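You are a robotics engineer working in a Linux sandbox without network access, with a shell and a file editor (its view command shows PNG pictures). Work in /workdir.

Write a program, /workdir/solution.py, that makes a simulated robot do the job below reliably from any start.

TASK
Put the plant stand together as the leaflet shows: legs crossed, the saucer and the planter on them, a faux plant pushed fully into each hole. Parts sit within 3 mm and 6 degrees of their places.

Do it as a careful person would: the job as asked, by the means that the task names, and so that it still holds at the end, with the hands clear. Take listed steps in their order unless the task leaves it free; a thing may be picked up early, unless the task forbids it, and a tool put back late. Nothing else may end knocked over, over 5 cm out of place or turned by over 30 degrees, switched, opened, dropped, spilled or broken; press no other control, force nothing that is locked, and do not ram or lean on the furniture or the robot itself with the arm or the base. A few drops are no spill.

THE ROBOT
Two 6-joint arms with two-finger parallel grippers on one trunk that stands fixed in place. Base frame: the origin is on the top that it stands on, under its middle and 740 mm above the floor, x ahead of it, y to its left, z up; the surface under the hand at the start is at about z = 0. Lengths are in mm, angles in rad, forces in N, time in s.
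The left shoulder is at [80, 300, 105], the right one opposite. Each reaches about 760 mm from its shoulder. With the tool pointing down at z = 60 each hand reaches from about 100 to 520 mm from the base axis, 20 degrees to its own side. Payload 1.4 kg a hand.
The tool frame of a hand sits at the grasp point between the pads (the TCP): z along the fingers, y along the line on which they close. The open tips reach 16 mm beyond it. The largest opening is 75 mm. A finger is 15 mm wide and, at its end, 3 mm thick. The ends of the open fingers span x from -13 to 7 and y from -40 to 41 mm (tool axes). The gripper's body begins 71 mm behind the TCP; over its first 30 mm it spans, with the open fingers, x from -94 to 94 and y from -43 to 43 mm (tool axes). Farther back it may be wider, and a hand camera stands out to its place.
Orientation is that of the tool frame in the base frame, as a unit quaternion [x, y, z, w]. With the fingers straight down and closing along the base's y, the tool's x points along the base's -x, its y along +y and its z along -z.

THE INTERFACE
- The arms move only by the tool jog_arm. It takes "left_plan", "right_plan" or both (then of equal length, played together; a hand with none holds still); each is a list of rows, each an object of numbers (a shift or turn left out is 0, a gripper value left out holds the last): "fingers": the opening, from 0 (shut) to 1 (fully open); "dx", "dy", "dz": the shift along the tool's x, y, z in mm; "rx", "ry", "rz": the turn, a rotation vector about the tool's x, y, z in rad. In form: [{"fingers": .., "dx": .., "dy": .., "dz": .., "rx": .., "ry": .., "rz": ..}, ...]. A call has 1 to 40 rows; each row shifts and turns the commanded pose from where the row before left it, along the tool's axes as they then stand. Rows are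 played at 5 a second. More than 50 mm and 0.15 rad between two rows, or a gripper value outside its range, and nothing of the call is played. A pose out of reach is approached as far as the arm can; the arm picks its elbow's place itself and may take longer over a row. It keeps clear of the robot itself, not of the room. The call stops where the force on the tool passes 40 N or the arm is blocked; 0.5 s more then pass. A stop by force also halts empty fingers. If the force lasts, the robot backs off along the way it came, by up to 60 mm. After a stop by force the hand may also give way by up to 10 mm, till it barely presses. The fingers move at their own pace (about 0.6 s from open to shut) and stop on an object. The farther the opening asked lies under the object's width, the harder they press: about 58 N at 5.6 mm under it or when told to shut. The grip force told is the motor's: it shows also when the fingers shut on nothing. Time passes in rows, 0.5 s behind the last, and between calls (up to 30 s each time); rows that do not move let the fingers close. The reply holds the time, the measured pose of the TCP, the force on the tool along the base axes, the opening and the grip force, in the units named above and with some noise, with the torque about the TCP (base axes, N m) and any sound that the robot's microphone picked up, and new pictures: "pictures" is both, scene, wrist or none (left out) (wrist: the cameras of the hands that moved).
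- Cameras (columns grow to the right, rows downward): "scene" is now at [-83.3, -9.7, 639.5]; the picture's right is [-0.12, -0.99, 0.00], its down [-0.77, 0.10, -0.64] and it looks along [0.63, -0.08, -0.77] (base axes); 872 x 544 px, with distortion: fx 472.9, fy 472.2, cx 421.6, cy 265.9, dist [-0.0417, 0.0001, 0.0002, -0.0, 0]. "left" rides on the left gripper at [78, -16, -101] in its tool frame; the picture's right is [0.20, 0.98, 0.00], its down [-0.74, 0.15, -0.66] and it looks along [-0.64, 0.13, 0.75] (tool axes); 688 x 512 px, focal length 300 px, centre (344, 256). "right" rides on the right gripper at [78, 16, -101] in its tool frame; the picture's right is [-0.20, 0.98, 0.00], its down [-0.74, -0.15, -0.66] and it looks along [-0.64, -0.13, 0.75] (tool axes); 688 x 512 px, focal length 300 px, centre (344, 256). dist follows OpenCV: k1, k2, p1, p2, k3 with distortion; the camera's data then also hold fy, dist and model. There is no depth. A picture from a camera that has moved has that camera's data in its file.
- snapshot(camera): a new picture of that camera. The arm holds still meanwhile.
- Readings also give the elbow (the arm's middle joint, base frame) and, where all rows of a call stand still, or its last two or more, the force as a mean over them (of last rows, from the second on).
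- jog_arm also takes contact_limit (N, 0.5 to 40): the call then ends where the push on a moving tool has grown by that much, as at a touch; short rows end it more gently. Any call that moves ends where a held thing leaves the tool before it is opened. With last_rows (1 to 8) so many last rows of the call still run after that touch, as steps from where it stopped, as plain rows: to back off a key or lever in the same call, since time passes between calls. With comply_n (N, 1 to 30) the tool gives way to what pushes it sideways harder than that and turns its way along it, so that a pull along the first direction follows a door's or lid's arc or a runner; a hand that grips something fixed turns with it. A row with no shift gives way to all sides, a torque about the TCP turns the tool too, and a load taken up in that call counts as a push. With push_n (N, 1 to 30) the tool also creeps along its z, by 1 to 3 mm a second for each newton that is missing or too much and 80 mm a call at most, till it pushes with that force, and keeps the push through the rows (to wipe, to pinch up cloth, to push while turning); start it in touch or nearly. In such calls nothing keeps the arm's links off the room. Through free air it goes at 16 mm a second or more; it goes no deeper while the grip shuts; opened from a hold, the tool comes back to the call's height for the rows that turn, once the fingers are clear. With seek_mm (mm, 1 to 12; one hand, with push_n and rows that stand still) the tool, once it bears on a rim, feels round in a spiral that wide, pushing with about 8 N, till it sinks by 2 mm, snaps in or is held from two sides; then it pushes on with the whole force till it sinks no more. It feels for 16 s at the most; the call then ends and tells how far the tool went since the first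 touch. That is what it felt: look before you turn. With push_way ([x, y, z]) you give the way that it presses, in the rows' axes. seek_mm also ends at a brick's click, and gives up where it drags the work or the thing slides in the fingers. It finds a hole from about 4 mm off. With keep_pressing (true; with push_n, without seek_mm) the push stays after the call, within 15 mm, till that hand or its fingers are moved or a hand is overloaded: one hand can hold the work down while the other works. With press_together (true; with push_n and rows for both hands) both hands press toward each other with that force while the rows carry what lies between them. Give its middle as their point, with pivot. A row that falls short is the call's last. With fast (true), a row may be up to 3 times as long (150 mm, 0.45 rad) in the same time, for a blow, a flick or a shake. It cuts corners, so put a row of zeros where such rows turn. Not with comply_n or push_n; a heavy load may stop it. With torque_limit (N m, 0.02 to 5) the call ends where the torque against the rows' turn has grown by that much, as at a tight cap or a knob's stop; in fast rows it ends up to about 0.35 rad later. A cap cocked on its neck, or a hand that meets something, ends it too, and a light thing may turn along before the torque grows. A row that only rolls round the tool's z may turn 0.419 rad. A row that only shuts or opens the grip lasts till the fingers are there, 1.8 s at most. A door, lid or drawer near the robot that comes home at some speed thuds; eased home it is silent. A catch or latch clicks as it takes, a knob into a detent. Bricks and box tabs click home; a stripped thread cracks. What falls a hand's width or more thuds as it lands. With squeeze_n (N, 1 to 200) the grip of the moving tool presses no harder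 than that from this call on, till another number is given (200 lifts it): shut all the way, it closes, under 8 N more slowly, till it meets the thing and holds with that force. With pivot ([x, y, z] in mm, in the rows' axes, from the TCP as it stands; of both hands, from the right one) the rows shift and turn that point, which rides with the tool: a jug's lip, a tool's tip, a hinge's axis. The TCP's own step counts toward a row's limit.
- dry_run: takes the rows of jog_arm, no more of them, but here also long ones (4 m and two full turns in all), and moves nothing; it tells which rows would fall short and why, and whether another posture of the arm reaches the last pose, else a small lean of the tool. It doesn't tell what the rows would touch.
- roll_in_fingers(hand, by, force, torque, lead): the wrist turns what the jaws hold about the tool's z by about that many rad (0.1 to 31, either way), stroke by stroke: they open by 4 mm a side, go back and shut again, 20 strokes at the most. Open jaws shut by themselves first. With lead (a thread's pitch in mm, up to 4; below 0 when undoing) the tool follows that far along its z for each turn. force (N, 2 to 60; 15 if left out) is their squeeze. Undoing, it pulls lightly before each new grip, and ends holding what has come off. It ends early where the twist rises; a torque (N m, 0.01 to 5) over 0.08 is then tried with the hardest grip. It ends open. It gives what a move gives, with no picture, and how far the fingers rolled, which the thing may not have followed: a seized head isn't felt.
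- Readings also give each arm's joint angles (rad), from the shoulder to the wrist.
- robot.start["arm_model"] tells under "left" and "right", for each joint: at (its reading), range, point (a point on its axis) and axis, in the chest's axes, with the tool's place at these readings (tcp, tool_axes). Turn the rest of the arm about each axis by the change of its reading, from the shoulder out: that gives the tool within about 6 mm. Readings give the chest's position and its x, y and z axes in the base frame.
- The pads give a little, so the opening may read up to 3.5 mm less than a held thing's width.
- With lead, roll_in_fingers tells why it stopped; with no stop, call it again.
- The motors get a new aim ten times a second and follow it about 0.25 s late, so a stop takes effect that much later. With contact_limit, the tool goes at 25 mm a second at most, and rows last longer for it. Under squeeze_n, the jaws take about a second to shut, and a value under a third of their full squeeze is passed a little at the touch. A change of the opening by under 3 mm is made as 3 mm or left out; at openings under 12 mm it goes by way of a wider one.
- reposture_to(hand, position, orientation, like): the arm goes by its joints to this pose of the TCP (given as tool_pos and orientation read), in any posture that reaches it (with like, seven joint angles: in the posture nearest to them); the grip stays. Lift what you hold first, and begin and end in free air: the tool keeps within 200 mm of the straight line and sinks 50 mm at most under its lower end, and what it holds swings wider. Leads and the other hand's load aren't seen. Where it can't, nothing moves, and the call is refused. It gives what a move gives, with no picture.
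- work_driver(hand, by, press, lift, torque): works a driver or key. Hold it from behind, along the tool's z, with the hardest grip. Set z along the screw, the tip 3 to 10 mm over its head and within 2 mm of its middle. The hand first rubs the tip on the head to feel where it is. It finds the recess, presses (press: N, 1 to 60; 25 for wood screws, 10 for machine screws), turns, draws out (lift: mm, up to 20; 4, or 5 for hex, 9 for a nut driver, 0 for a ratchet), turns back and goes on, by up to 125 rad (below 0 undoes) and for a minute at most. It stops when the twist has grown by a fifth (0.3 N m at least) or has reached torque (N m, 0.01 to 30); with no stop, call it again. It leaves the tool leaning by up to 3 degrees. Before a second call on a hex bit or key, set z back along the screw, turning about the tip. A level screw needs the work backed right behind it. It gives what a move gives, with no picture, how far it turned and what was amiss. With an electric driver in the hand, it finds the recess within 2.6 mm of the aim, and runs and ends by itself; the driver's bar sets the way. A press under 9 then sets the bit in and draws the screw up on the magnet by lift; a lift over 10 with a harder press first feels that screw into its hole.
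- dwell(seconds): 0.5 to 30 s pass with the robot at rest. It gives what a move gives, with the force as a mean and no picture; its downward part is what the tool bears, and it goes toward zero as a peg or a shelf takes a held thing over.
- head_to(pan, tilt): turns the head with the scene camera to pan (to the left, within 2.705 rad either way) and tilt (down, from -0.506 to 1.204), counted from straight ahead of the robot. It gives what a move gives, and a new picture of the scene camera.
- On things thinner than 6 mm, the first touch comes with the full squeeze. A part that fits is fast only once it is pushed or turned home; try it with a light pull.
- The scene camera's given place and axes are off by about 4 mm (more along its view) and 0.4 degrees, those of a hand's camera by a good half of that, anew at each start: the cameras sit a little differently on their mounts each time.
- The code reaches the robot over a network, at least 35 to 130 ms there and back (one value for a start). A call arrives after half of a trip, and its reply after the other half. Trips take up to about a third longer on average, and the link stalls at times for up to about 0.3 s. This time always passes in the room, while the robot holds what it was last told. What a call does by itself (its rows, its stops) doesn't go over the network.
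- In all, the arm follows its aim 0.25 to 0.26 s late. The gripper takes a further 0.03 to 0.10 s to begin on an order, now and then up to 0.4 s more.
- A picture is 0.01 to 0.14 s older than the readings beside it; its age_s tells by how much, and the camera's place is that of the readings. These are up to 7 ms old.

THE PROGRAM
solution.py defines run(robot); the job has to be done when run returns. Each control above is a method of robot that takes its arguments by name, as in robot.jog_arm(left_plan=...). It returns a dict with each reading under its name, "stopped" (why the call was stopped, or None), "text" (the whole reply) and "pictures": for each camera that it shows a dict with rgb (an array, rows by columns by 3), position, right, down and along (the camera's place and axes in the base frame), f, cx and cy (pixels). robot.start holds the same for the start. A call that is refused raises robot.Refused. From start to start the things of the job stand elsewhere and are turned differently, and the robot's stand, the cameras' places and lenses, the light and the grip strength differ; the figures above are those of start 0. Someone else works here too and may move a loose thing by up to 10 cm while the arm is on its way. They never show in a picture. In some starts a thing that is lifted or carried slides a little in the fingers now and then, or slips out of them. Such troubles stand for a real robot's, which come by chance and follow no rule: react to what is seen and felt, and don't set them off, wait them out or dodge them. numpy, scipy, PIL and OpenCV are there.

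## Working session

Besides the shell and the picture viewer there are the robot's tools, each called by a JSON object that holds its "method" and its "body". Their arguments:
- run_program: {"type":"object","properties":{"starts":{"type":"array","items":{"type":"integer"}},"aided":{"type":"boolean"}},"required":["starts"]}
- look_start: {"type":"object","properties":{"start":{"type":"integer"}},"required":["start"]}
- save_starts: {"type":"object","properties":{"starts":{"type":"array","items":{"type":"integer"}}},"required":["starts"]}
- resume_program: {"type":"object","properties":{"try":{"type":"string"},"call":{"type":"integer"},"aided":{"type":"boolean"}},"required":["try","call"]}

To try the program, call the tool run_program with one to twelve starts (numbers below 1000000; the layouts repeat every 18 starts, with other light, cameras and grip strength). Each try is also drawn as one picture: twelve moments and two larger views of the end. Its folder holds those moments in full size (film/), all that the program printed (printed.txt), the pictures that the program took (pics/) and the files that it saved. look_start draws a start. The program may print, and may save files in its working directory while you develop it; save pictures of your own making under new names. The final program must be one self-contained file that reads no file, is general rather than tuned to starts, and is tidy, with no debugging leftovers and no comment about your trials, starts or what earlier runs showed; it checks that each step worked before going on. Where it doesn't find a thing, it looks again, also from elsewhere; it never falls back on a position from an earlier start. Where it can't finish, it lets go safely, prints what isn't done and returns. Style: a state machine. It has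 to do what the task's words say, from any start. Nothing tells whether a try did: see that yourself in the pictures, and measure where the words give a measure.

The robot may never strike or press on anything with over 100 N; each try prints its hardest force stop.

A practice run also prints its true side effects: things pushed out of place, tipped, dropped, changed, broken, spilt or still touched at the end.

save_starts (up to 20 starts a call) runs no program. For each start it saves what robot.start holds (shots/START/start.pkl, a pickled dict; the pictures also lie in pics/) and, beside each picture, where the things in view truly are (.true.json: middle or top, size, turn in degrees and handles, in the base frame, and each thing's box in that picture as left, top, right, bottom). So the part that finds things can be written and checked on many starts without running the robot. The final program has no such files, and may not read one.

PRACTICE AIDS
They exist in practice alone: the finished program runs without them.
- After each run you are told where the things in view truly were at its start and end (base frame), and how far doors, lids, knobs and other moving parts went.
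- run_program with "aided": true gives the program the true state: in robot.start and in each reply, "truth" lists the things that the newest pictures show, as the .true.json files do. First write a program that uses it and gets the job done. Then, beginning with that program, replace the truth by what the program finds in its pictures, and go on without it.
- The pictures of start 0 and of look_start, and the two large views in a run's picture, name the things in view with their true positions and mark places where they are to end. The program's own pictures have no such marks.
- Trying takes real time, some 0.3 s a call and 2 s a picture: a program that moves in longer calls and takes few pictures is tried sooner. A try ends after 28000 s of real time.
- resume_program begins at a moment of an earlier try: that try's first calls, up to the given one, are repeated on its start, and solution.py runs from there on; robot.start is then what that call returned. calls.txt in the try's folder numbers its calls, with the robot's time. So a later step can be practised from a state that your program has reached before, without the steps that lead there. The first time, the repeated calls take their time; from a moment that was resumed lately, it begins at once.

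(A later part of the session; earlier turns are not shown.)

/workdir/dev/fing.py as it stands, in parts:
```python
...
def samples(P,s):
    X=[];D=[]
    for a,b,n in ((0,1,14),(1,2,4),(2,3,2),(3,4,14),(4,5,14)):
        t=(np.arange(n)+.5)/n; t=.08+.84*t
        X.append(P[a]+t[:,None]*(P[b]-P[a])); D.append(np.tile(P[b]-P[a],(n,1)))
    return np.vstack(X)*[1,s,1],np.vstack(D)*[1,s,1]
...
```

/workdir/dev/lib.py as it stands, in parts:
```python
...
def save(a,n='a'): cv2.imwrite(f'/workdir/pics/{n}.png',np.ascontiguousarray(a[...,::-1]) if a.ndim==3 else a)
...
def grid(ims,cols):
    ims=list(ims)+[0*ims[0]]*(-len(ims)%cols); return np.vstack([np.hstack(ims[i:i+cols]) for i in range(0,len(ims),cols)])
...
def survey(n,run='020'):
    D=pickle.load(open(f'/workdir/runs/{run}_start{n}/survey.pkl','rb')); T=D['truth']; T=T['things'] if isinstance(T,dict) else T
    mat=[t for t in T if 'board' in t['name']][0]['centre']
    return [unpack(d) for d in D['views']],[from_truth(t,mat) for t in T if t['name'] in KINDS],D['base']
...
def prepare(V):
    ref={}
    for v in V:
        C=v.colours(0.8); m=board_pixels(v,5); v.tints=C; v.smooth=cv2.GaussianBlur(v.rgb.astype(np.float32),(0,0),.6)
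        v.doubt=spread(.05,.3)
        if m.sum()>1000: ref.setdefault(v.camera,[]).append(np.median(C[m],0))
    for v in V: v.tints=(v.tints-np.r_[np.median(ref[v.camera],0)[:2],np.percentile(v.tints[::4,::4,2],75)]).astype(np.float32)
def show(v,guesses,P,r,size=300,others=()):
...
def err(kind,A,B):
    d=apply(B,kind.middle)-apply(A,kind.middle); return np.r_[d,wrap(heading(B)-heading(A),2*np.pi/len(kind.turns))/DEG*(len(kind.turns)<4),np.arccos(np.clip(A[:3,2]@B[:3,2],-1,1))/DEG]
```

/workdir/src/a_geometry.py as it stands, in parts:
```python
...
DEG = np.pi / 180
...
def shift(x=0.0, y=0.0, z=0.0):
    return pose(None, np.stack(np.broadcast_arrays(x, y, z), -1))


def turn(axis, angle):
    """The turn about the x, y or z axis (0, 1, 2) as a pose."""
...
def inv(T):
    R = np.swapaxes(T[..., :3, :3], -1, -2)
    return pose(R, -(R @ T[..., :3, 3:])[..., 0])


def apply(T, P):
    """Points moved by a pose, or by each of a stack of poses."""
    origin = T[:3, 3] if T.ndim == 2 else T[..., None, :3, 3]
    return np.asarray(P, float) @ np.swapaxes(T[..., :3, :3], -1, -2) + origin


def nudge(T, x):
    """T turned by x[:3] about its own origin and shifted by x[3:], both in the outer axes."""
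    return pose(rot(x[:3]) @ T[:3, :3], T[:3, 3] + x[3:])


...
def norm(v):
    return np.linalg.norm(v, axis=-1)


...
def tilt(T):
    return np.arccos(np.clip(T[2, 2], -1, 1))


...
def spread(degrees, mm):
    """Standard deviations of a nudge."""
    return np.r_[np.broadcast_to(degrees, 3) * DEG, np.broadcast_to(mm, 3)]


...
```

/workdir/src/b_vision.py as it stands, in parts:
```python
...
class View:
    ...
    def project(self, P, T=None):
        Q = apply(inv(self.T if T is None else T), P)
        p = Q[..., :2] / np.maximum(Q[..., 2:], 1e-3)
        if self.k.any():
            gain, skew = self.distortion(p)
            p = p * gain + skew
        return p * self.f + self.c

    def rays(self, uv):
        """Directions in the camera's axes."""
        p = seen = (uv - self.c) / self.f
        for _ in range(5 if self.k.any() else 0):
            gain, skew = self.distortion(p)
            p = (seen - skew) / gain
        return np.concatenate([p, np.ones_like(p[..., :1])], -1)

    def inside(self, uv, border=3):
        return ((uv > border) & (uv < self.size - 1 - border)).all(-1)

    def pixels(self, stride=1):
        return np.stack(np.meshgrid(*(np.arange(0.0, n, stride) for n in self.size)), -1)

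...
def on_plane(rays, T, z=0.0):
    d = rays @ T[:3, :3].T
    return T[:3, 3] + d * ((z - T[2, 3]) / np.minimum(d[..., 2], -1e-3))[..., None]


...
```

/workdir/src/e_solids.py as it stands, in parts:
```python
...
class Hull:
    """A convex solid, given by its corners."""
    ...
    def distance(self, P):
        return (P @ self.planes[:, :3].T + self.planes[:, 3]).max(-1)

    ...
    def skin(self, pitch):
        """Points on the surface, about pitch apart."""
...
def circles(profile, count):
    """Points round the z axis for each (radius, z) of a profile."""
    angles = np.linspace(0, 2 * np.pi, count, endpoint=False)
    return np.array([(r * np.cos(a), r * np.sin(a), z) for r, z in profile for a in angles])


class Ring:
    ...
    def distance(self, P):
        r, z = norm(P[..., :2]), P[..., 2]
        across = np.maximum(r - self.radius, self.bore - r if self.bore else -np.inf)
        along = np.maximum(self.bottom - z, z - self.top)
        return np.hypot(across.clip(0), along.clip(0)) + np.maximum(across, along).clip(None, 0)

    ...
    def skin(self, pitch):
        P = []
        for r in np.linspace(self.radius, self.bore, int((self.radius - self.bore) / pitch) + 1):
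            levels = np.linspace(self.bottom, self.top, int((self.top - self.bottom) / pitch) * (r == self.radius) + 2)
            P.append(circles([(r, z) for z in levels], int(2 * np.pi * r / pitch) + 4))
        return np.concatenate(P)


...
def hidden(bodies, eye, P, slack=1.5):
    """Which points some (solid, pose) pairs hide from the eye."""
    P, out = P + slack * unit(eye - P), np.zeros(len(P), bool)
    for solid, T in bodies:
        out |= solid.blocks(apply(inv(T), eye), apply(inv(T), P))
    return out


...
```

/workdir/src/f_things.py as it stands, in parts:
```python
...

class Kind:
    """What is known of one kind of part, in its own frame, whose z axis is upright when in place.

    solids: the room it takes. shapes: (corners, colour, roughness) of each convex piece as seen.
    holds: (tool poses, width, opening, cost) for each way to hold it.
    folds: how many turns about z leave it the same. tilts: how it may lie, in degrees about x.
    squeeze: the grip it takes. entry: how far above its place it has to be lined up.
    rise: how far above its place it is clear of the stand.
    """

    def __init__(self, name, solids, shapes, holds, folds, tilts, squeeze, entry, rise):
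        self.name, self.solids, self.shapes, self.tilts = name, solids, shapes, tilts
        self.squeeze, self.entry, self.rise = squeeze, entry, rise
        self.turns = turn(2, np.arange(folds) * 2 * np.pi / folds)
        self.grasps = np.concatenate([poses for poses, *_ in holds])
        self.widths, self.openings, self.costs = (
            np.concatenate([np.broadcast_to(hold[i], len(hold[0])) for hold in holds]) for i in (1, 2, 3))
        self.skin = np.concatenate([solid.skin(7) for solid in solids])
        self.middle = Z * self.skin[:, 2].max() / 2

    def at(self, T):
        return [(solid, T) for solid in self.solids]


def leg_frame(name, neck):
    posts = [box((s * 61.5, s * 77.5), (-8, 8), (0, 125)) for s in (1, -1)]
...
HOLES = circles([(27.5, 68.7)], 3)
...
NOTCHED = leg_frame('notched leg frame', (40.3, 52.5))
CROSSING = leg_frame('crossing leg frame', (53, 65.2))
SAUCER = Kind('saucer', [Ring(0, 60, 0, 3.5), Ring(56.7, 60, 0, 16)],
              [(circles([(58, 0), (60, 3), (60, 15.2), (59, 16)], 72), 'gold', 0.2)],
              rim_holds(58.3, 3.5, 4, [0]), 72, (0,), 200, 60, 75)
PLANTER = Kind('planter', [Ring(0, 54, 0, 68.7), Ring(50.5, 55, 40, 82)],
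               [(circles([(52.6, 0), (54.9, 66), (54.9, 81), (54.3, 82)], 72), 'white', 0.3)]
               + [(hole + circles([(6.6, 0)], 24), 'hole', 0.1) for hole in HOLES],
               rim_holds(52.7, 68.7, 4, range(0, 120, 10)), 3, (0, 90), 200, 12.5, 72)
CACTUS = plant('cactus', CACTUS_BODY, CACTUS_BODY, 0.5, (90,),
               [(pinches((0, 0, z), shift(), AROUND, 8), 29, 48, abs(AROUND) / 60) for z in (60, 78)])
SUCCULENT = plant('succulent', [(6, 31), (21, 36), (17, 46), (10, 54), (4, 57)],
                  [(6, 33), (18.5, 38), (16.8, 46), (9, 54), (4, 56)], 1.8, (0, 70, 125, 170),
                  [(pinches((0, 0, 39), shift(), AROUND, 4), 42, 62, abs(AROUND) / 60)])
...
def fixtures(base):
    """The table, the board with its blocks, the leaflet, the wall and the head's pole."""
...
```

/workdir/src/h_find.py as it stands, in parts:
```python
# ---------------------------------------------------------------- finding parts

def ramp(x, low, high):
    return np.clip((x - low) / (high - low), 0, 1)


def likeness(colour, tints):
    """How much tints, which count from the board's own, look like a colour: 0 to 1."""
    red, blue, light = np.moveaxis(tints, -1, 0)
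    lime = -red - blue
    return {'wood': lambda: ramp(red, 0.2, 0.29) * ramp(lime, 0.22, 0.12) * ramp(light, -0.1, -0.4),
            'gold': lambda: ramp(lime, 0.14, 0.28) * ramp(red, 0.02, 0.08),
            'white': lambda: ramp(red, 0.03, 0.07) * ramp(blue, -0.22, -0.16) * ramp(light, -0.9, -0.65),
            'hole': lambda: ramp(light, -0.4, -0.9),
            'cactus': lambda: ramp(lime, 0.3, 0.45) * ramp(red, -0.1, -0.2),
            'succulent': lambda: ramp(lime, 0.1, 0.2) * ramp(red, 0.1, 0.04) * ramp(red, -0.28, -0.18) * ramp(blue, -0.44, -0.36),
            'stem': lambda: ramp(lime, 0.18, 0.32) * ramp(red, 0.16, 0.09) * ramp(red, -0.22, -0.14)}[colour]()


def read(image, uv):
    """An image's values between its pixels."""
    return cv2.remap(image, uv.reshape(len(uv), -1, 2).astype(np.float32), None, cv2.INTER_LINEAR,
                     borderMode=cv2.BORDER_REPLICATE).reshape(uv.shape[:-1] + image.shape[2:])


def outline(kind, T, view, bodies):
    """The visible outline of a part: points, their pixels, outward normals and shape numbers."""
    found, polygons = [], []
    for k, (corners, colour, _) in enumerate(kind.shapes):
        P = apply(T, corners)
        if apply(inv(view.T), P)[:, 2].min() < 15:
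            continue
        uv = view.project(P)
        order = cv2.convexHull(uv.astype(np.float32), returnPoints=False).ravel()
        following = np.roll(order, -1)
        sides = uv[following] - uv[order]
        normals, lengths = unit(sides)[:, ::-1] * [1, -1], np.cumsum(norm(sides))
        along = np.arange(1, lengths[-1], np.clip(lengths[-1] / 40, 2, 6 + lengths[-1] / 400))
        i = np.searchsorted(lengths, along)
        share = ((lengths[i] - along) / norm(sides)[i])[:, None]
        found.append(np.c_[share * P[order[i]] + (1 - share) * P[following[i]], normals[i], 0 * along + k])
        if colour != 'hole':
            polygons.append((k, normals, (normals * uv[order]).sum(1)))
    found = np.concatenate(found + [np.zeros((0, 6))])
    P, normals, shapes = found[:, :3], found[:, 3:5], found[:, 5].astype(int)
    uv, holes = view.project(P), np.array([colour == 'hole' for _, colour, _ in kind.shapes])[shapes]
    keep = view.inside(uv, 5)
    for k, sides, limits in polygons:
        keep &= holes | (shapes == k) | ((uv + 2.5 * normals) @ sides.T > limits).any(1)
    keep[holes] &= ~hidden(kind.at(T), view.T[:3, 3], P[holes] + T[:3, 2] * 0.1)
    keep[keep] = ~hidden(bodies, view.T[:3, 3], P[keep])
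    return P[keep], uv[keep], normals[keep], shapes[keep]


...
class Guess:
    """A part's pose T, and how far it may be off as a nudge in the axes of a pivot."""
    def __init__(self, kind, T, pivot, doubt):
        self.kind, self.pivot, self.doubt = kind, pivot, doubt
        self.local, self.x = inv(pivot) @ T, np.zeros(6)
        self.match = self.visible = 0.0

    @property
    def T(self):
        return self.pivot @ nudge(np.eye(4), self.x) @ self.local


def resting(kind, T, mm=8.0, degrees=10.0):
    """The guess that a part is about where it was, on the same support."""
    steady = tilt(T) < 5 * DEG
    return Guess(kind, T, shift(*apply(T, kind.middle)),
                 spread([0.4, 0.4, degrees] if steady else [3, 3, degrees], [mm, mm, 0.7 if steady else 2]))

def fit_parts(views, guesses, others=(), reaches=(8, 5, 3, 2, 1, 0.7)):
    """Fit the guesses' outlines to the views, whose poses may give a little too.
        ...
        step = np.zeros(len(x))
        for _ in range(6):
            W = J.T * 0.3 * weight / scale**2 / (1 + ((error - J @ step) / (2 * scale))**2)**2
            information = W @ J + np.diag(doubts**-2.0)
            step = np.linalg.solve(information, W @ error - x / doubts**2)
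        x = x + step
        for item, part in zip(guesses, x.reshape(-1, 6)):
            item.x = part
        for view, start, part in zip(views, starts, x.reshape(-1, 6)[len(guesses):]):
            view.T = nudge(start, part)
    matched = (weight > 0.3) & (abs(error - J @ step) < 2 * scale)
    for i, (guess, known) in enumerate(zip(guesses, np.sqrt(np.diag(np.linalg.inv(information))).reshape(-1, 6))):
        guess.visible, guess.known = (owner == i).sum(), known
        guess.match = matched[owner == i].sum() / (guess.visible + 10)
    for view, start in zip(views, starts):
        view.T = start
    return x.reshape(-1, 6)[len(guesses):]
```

View /workdir/pics/a.png

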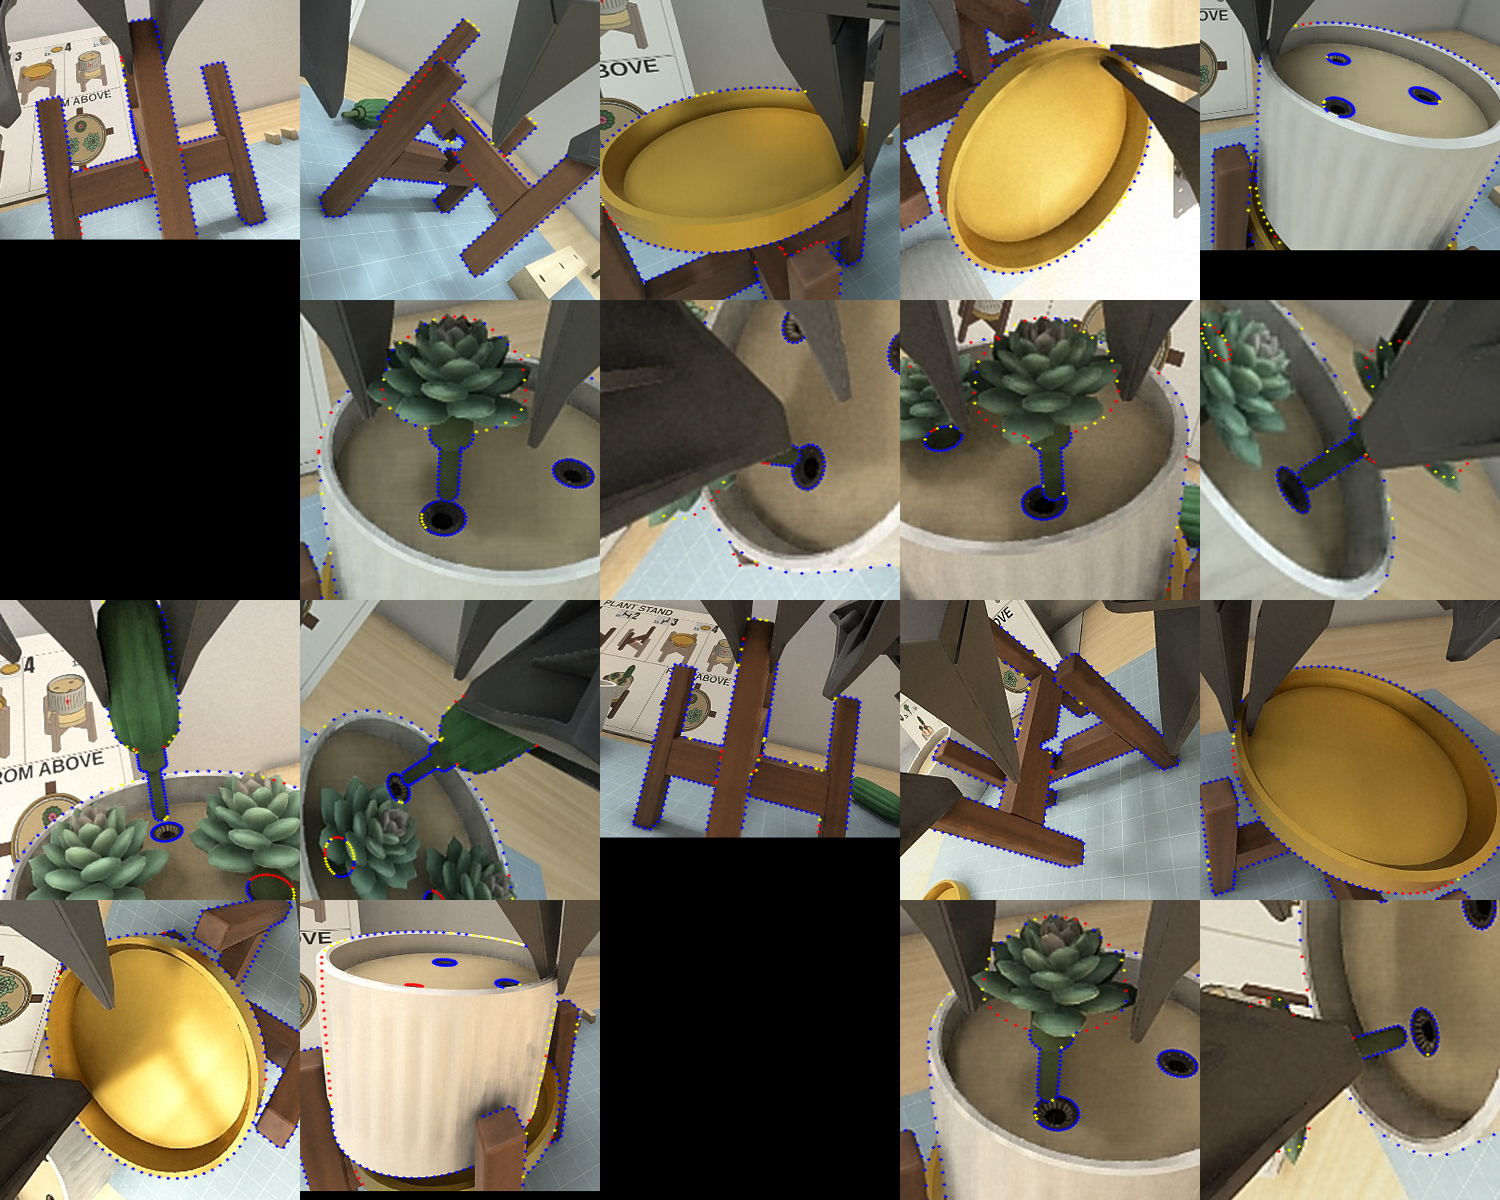

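```bash
cd /workdir/src; python - <<'EOF'
s=open('h_find.py').read()
s=s.replace("""            'hole': lambda: ramp(light, -0.4, -0.9),
""","""            'hole': lambda: ramp(light, -0.4, -0.9),
            'soil': lambda: ramp(blue, -0.15, -0.22) * ramp(lime, 0.2, 0.14),
""")
s=s.replace("if colour != 'hole':","if colour not in INLAYS:").replace("uv, holes = view.project(P), np.array([colour == 'hole' for","uv, inlaid = view.project(P), np.array([colour in INLAYS for")
s=s.replace("keep &= holes |","keep &= inlaid |").replace("keep[holes] &= ~hidden(kind.at(T), view.T[:3, 3], P[holes] + T[:3, 2] * 0.1)","keep[inlaid] &= ~hidden(kind.at(T), view.T[:3, 3], P[inlaid] + T[:3, 2] * 0.1)")
s=s.replace('''# ---------------------------------------------------------------- finding parts
''','''# ---------------------------------------------------------------- finding parts

INLAYS = ('hole', 'soil')
CELL = 5.0
SPACE = [np.arange(*limits, CELL) for limits in ((-400, 260), (-560, 500), (-5, 220))]

''')
s=s.replace('''        self.match = self.visible = 0.0

''','''        self.match, self.visible, self.covariance = 0.0, 0, np.diag(doubt**2)

''')
s=s.replace('''        return self.pivot @ nudge(np.eye(4), self.x) @ self.local

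''','''        return self.pivot @ nudge(np.eye(4), self.x) @ self.local

    def blur(self, point):
        """How far off a point of the part may still be, on the level."""
        J = (self.pivot[:3, :3] @ np.c_[np.cross(np.eye(3), apply(self.local, point)).T, np.eye(3)])[:2]
        return np.sqrt(np.trace(J @ self.covariance @ J.T))

''')
s=s.replace('''    for i, (guess, known) in enumerate(zip(guesses, np.sqrt(np.diag(np.linalg.inv(information))).reshape(-1, 6))):
        guess.visible, guess.known = (owner == i).sum(), known
''','''    covariance = np.linalg.inv(information)
    for i, guess in enumerate(guesses):
        guess.visible, guess.covariance = (owner == i).sum(), covariance[6 * i:6 * i + 6, 6 * i:6 * i + 6]
''')
s+='''class Evidence:
    """For each cell of the space over the table: the share of views that show a colour there."""

    def __init__(self, views, bodies):
        self.views, self.sights, self.shares = views, [], {}
        cells = np.stack(np.meshgrid(*SPACE, indexing='ij'), -1).astype(np.float32)
        self.count = np.full(cells.shape[:3], 0.7, np.float32)
        for view in views:
            ground = on_plane(view.rays(view.pixels(8)), view.T, 1.0)
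            masked = hidden([*view.robot, *bodies], view.T[:3, 3], ground.reshape(-1, 3)).reshape(ground.shape[:2])
            masked = cv2.dilate((masked | (norm(ground) > 700)).astype(np.uint8), np.ones((2, 2)))
            uv = view.project(cells).astype(np.float32)
            seen = view.inside(uv)
            u, v = (uv[seen] / 8).astype(int).T
            seen[seen] = masked[v, u] == 0
            self.sights.append((seen, np.rint(uv[seen]).astype(np.int16)))
            self.count += seen

    def share(self, colour):
        if colour not in self.shares:
            total = np.zeros_like(self.count)
            for view, (seen, uv) in zip(self.views, self.sights):
                total[seen] += cv2.blur(likeness(colour, view.tints), (3, 3))[uv[:, 1], uv[:, 0]]
            self.shares[colour] = np.pad(total / self.count, ((22, 22), (22, 22), (0, 0)))
        return self.shares[colour]

    def candidates(self, kind, support, count):
        """The likeliest poses of a part that lies on a given height."""
        found, (nx, ny, nz) = [], self.count.shape
        for angle, yaw in product(kind.tilts, range(0, 360, 8)):
            if angle in (0, 180) and yaw >= 360 / len(kind.turns):
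                continue
            T = turn(2, yaw * DEG) @ turn(0, angle * DEG) @ shift(*-kind.middle)
            T[2, 3] += support - apply(T, kind.skin)[:, 2].min()
            score = 0
            for colour, points, weight in kind.samples:
                cells = np.rint((apply(T, points) - [0, 0, SPACE[2][0]]) / CELL).astype(int) + [22, 22, 0]
                share = self.share(colour)
                score = score + weight / len(cells) * sum(share[i:i + nx, j:j + ny, min(k, nz - 1)] for i, j, k in cells)
            for _ in range(3):
                i, j = np.unravel_index(np.argmax(score), score.shape)
                found.append((score[i, j], shift(SPACE[0][i], SPACE[1][j]) @ T))
                score[max(i - 6, 0):i + 7, max(j - 6, 0):j + 7] = 0
        best, probe = [], kind.skin[::len(kind.skin) // 20]
        for score, T in sorted(found, key=lambda item: -item[0]):
            if len(best) < count and all(distance(kind.at(other), apply(T, probe)).max() > 9 for other in best):
                best.append(T)
        return best


def search(kind, evidence, support, others):
    """The best fitting guess for a part that lies on a given height and not inside others."""
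    guesses = []
    for T in evidence.candidates(kind, support, 12):
        if len(guesses) < 4 and np.mean(distance(others, apply(T, kind.skin)) < 1) < 0.25:
            guesses.append(Guess(kind, T, shift(*apply(T, kind.middle)), spread(12, 6)))
            fit_parts(evidence.views, guesses[-1:], others, (8, 6, 4, 3, 2, 1))
    return max(guesses, key=lambda guess: guess.match, default=None)


'''
open('h_find.py','w').write(s.replace("(owner == i).sum(), covariance[6 * i:6 * i + 6, 6 * i:6 * i + 6]","(owner == i).sum(), covariance[6 * i:6 * i + 6, 6 * i:6 * i + 6]").replace("[len(guesses):]\nclass Evidence","[len(guesses):]\n\n\nclass Evidence"))
s=open('f_things.py').read()
s=s.replace('''        self.middle = Z * self.skin[:, 2].max() / 2
''','''        self.middle = Z * self.skin[:, 2].max() / 2
        self.samples = []
        for colour in dict.fromkeys(colour for _, colour, _ in shapes if colour != 'soil'):
            pieces = [corners for corners, own, _ in shapes if own == colour]
            points = np.concatenate([[P.mean(0)] if colour == 'hole' else core(P) for P in pieces])
            self.samples.append((colour, points, 0.6 if self.samples else 1.0))
''')
s=s.replace('''class Kind:''','''def core(corners):
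    """Points spread over a convex piece, a little under its surface."""
    middle, size = (corners.max(0) + corners.min(0)) / 2, np.ptp(corners, axis=0)
    return middle + (Hull(corners).skin(np.median(size) / 5 + 8) - middle) * np.maximum(1 - 7 / size, 0)


class Kind:''')
s=s.replace("""for hole in HOLES],
""","""for hole in HOLES]
               + [(circles([(50.5, 82)], 72), 'soil', 0.3)],
""").replace("(0, 70, 125, 170)","(0, 70, 100, 125, 150, 170)").replace("22, 50)","22, 45)")
open('f_things.py','w').write(s)
EOF
cd ../dev; cat > v5.py <<'EOF'
from lib import *
print([(k.name,[(c,len(p)) for c,p,w in k.samples]) for k in (NOTCHED,SAUCER,PLANTER,CACTUS,SUCCULENT)])
sub=eval(sys.argv[1]); ims=[]
for n in eval(sys.argv[2]):
    V,things,base=survey(n); prepare(V); V=[V[i] for i in sub if i<len(V)]; t0=time.time(); fx=fixtures(base)[2:]
    ev=Evidence(V,fx); t1=time.time(); others=list(fx); out=[]
    for kind in (NOTCHED,CROSSING,PLANTER,SAUCER,CACTUS,SUCCULENT,SUCCULENT,SUCCULENT):
        g=search(kind,ev,-3,others)
        if g is None: out.append(f'{kind.name[:4]} none'); continue
        others+=kind.at(g.T); same=[t for t in things if t.kind.name[-5:]==kind.name[-5:]]
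        t=min(same,key=lambda t:norm(err(kind,t.T,g.T)[:3])); e=err(kind,t.T,g.T)
        out.append(f'{kind.name[:4]}{"" if t.kind is kind else "!"} {g.match:.2f} {norm(e[:3]):.1f}mm y{e[3]:.0f} t{abs(tilt(g.T)-tilt(t.T))/DEG:.0f}')
        if kind is SUCCULENT and tilt(t.T)>.1 and g.match>.5:
            c=apply(g.T,kind.middle); vs=sorted(V,key=lambda v:-len(outline(g.kind,g.T,v,v.robot)[0]))[:5]; ims+=[show(v,[g],c,40,250) for v in vs]
    print(n,' | '.join(out),f'{t1-t0:.1f}s {time.time()-t1:.1f}s')
if ims: save(grid(ims,5))
EOF
rm -f ../pics/a.png; python v5.py "range(17)" STARTS
```

```text
[('notched leg frame', [('wood', 164)]), ('saucer', [('gold', 16)]), ('planter', [('white', 44), ('hole', 3)]), ('cactus', [('cactus', 52), ('stem', 20)]), ('succulent', [('succulent', 16), ('stem', 20)])]
0 notc 0.93 0.3mm y0 t0 | cros 0.95 0.3mm y0 t0 | plan 0.85 0.5mm y0 t1 | sauc 0.71 0.4mm y0 t1 | cact 0.87 0.7mm y0 t0 | succ 0.89 1.4mm y-0 t1 | succ 0.89 0.9mm y0 t1 | succ 0.26 17.6mm y0 t70 1.9s 13.2s
2 notc 0.96 0.5mm y0 t0 | cros 0.93 0.5mm y0 t0 | plan 0.65 0.4mm y-0 t1 | sauc 0.85 0.5mm y0 t1 | cact 0.90 0.8mm y-0 t1 | succ 0.87 1.5mm y0 t1 | succ 0.81 1.7mm y-0 t1 | succ 0.33 11.2mm y0 t125 2.2s 16.2s
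3 notc 0.95 0.3mm y0 t0 | cros 0.94 0.4mm y0 t0 | plan 0.64 0.5mm y0 t1 | sauc 0.85 0.3mm y-0 t1 | cact 0.82 1.0mm y0 t0 | succ 0.91 0.8mm y0 t1 | succ 0.87 0.6mm y0 t1 | succ none 2.2s 14.9s
4 notc 0.96 0.5mm y0 t0 | cros 0.94 0.4mm y0 t0 | plan 0.70 0.3mm y-0 t1 | sauc 0.79 0.6mm y-0 t2 | cact 0.93 0.9mm y0 t0 | succ 0.87 1.1mm y-0 t0 | succ none | succ none 2.2s 13.1s
5 notc 0.97 0.4mm y0 t0 | cros 0.96 0.4mm y0 t0 | plan 0.10 341.7mm y21 t91 | sauc 0.75 0.5mm y-0 t2 | cact 0.84 0.7mm y0 t0 | succ 0.92 1.2mm y-0 t1 | succ none | succ none 2.1s 12.6s
6 notc 0.93 0.5mm y-0 t0 | cros 0.94 0.4mm y0 t0 | plan 0.83 0.3mm y0 t1 | sauc 0.83 0.4mm y0 t1 | cact 0.91 0.9mm y0 t0 | succ 0.83 0.9mm y-0 t0 | succ 0.81 0.8mm y0 t1 | succ none 2.0s 13.8s
7 notc 0.93 0.4mm y0 t0 | cros 0.95 0.6mm y0 t0 | plan 0.80 0.5mm y0 t1 | sauc 0.87 0.6mm y0 t0 | cact 0.93 1.0mm y-0 t0 | succ 0.90 0.7mm y-0 t1 | succ 0.81 0.7mm y0 t2 | succ 0.25 6.8mm y0 t148 1.9s 13.9s
8 notc 0.95 0.4mm y0 t0 | cros 0.96 0.4mm y0 t0 | plan 0.13 250.9mm y30 t87 | sauc 0.82 0.4mm y-0 t1 | cact 0.91 0.7mm y-0 t0 | succ 0.93 0.9mm y0 t0 | succ none | succ none 1.8s 11.3s
9 notc 0.94 0.4mm y0 t0 | cros 0.93 0.5mm y0 t0 | plan 0.86 0.5mm y-0 t1 | sauc 0.79 0.2mm y0 t1 | cact 0.86 0.8mm y0 t0 | succ 0.90 0.5mm y0 t2 | succ 0.84 1.1mm y0 t1 | succ none 1.9s 12.4s
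10 notc 0.96 0.4mm y0 t0 | cros 0.94 0.3mm y0 t0 | plan 0.68 0.2mm y-0 t1 | sauc 0.88 0.3mm y0 t0 | cact 0.89 0.7mm y0 t0 | succ 0.92 0.6mm y-0 t0 | succ 0.82 0.5mm y0 t2 | succ 0.31 6.6mm y0 t145 2.1s 14.6s
12 notc 0.96 0.4mm y0 t0 | cros 0.95 0.4mm y0 t0 | plan 0.74 0.1mm y-0 t1 | sauc 0.79 0.4mm y0 t1 | cact 0.87 0.7mm y0 t0 | succ 0.91 1.4mm y0 t0 | succ 0.88 0.8mm y0 t1 | succ none 2.0s 13.9s
13 notc 0.94 0.4mm y-0 t0 | cros 0.96 0.3mm y0 t0 | plan 0.82 0.3mm y-0 t1 | sauc 0.78 0.2mm y0 t1 | cact 0.86 0.6mm y-0 t0 | succ 0.89 0.9mm y-0 t1 | succ 0.86 0.7mm y-0 t0 | succ 0.37 15.6mm y0 t145 2.0s 14.6s
```

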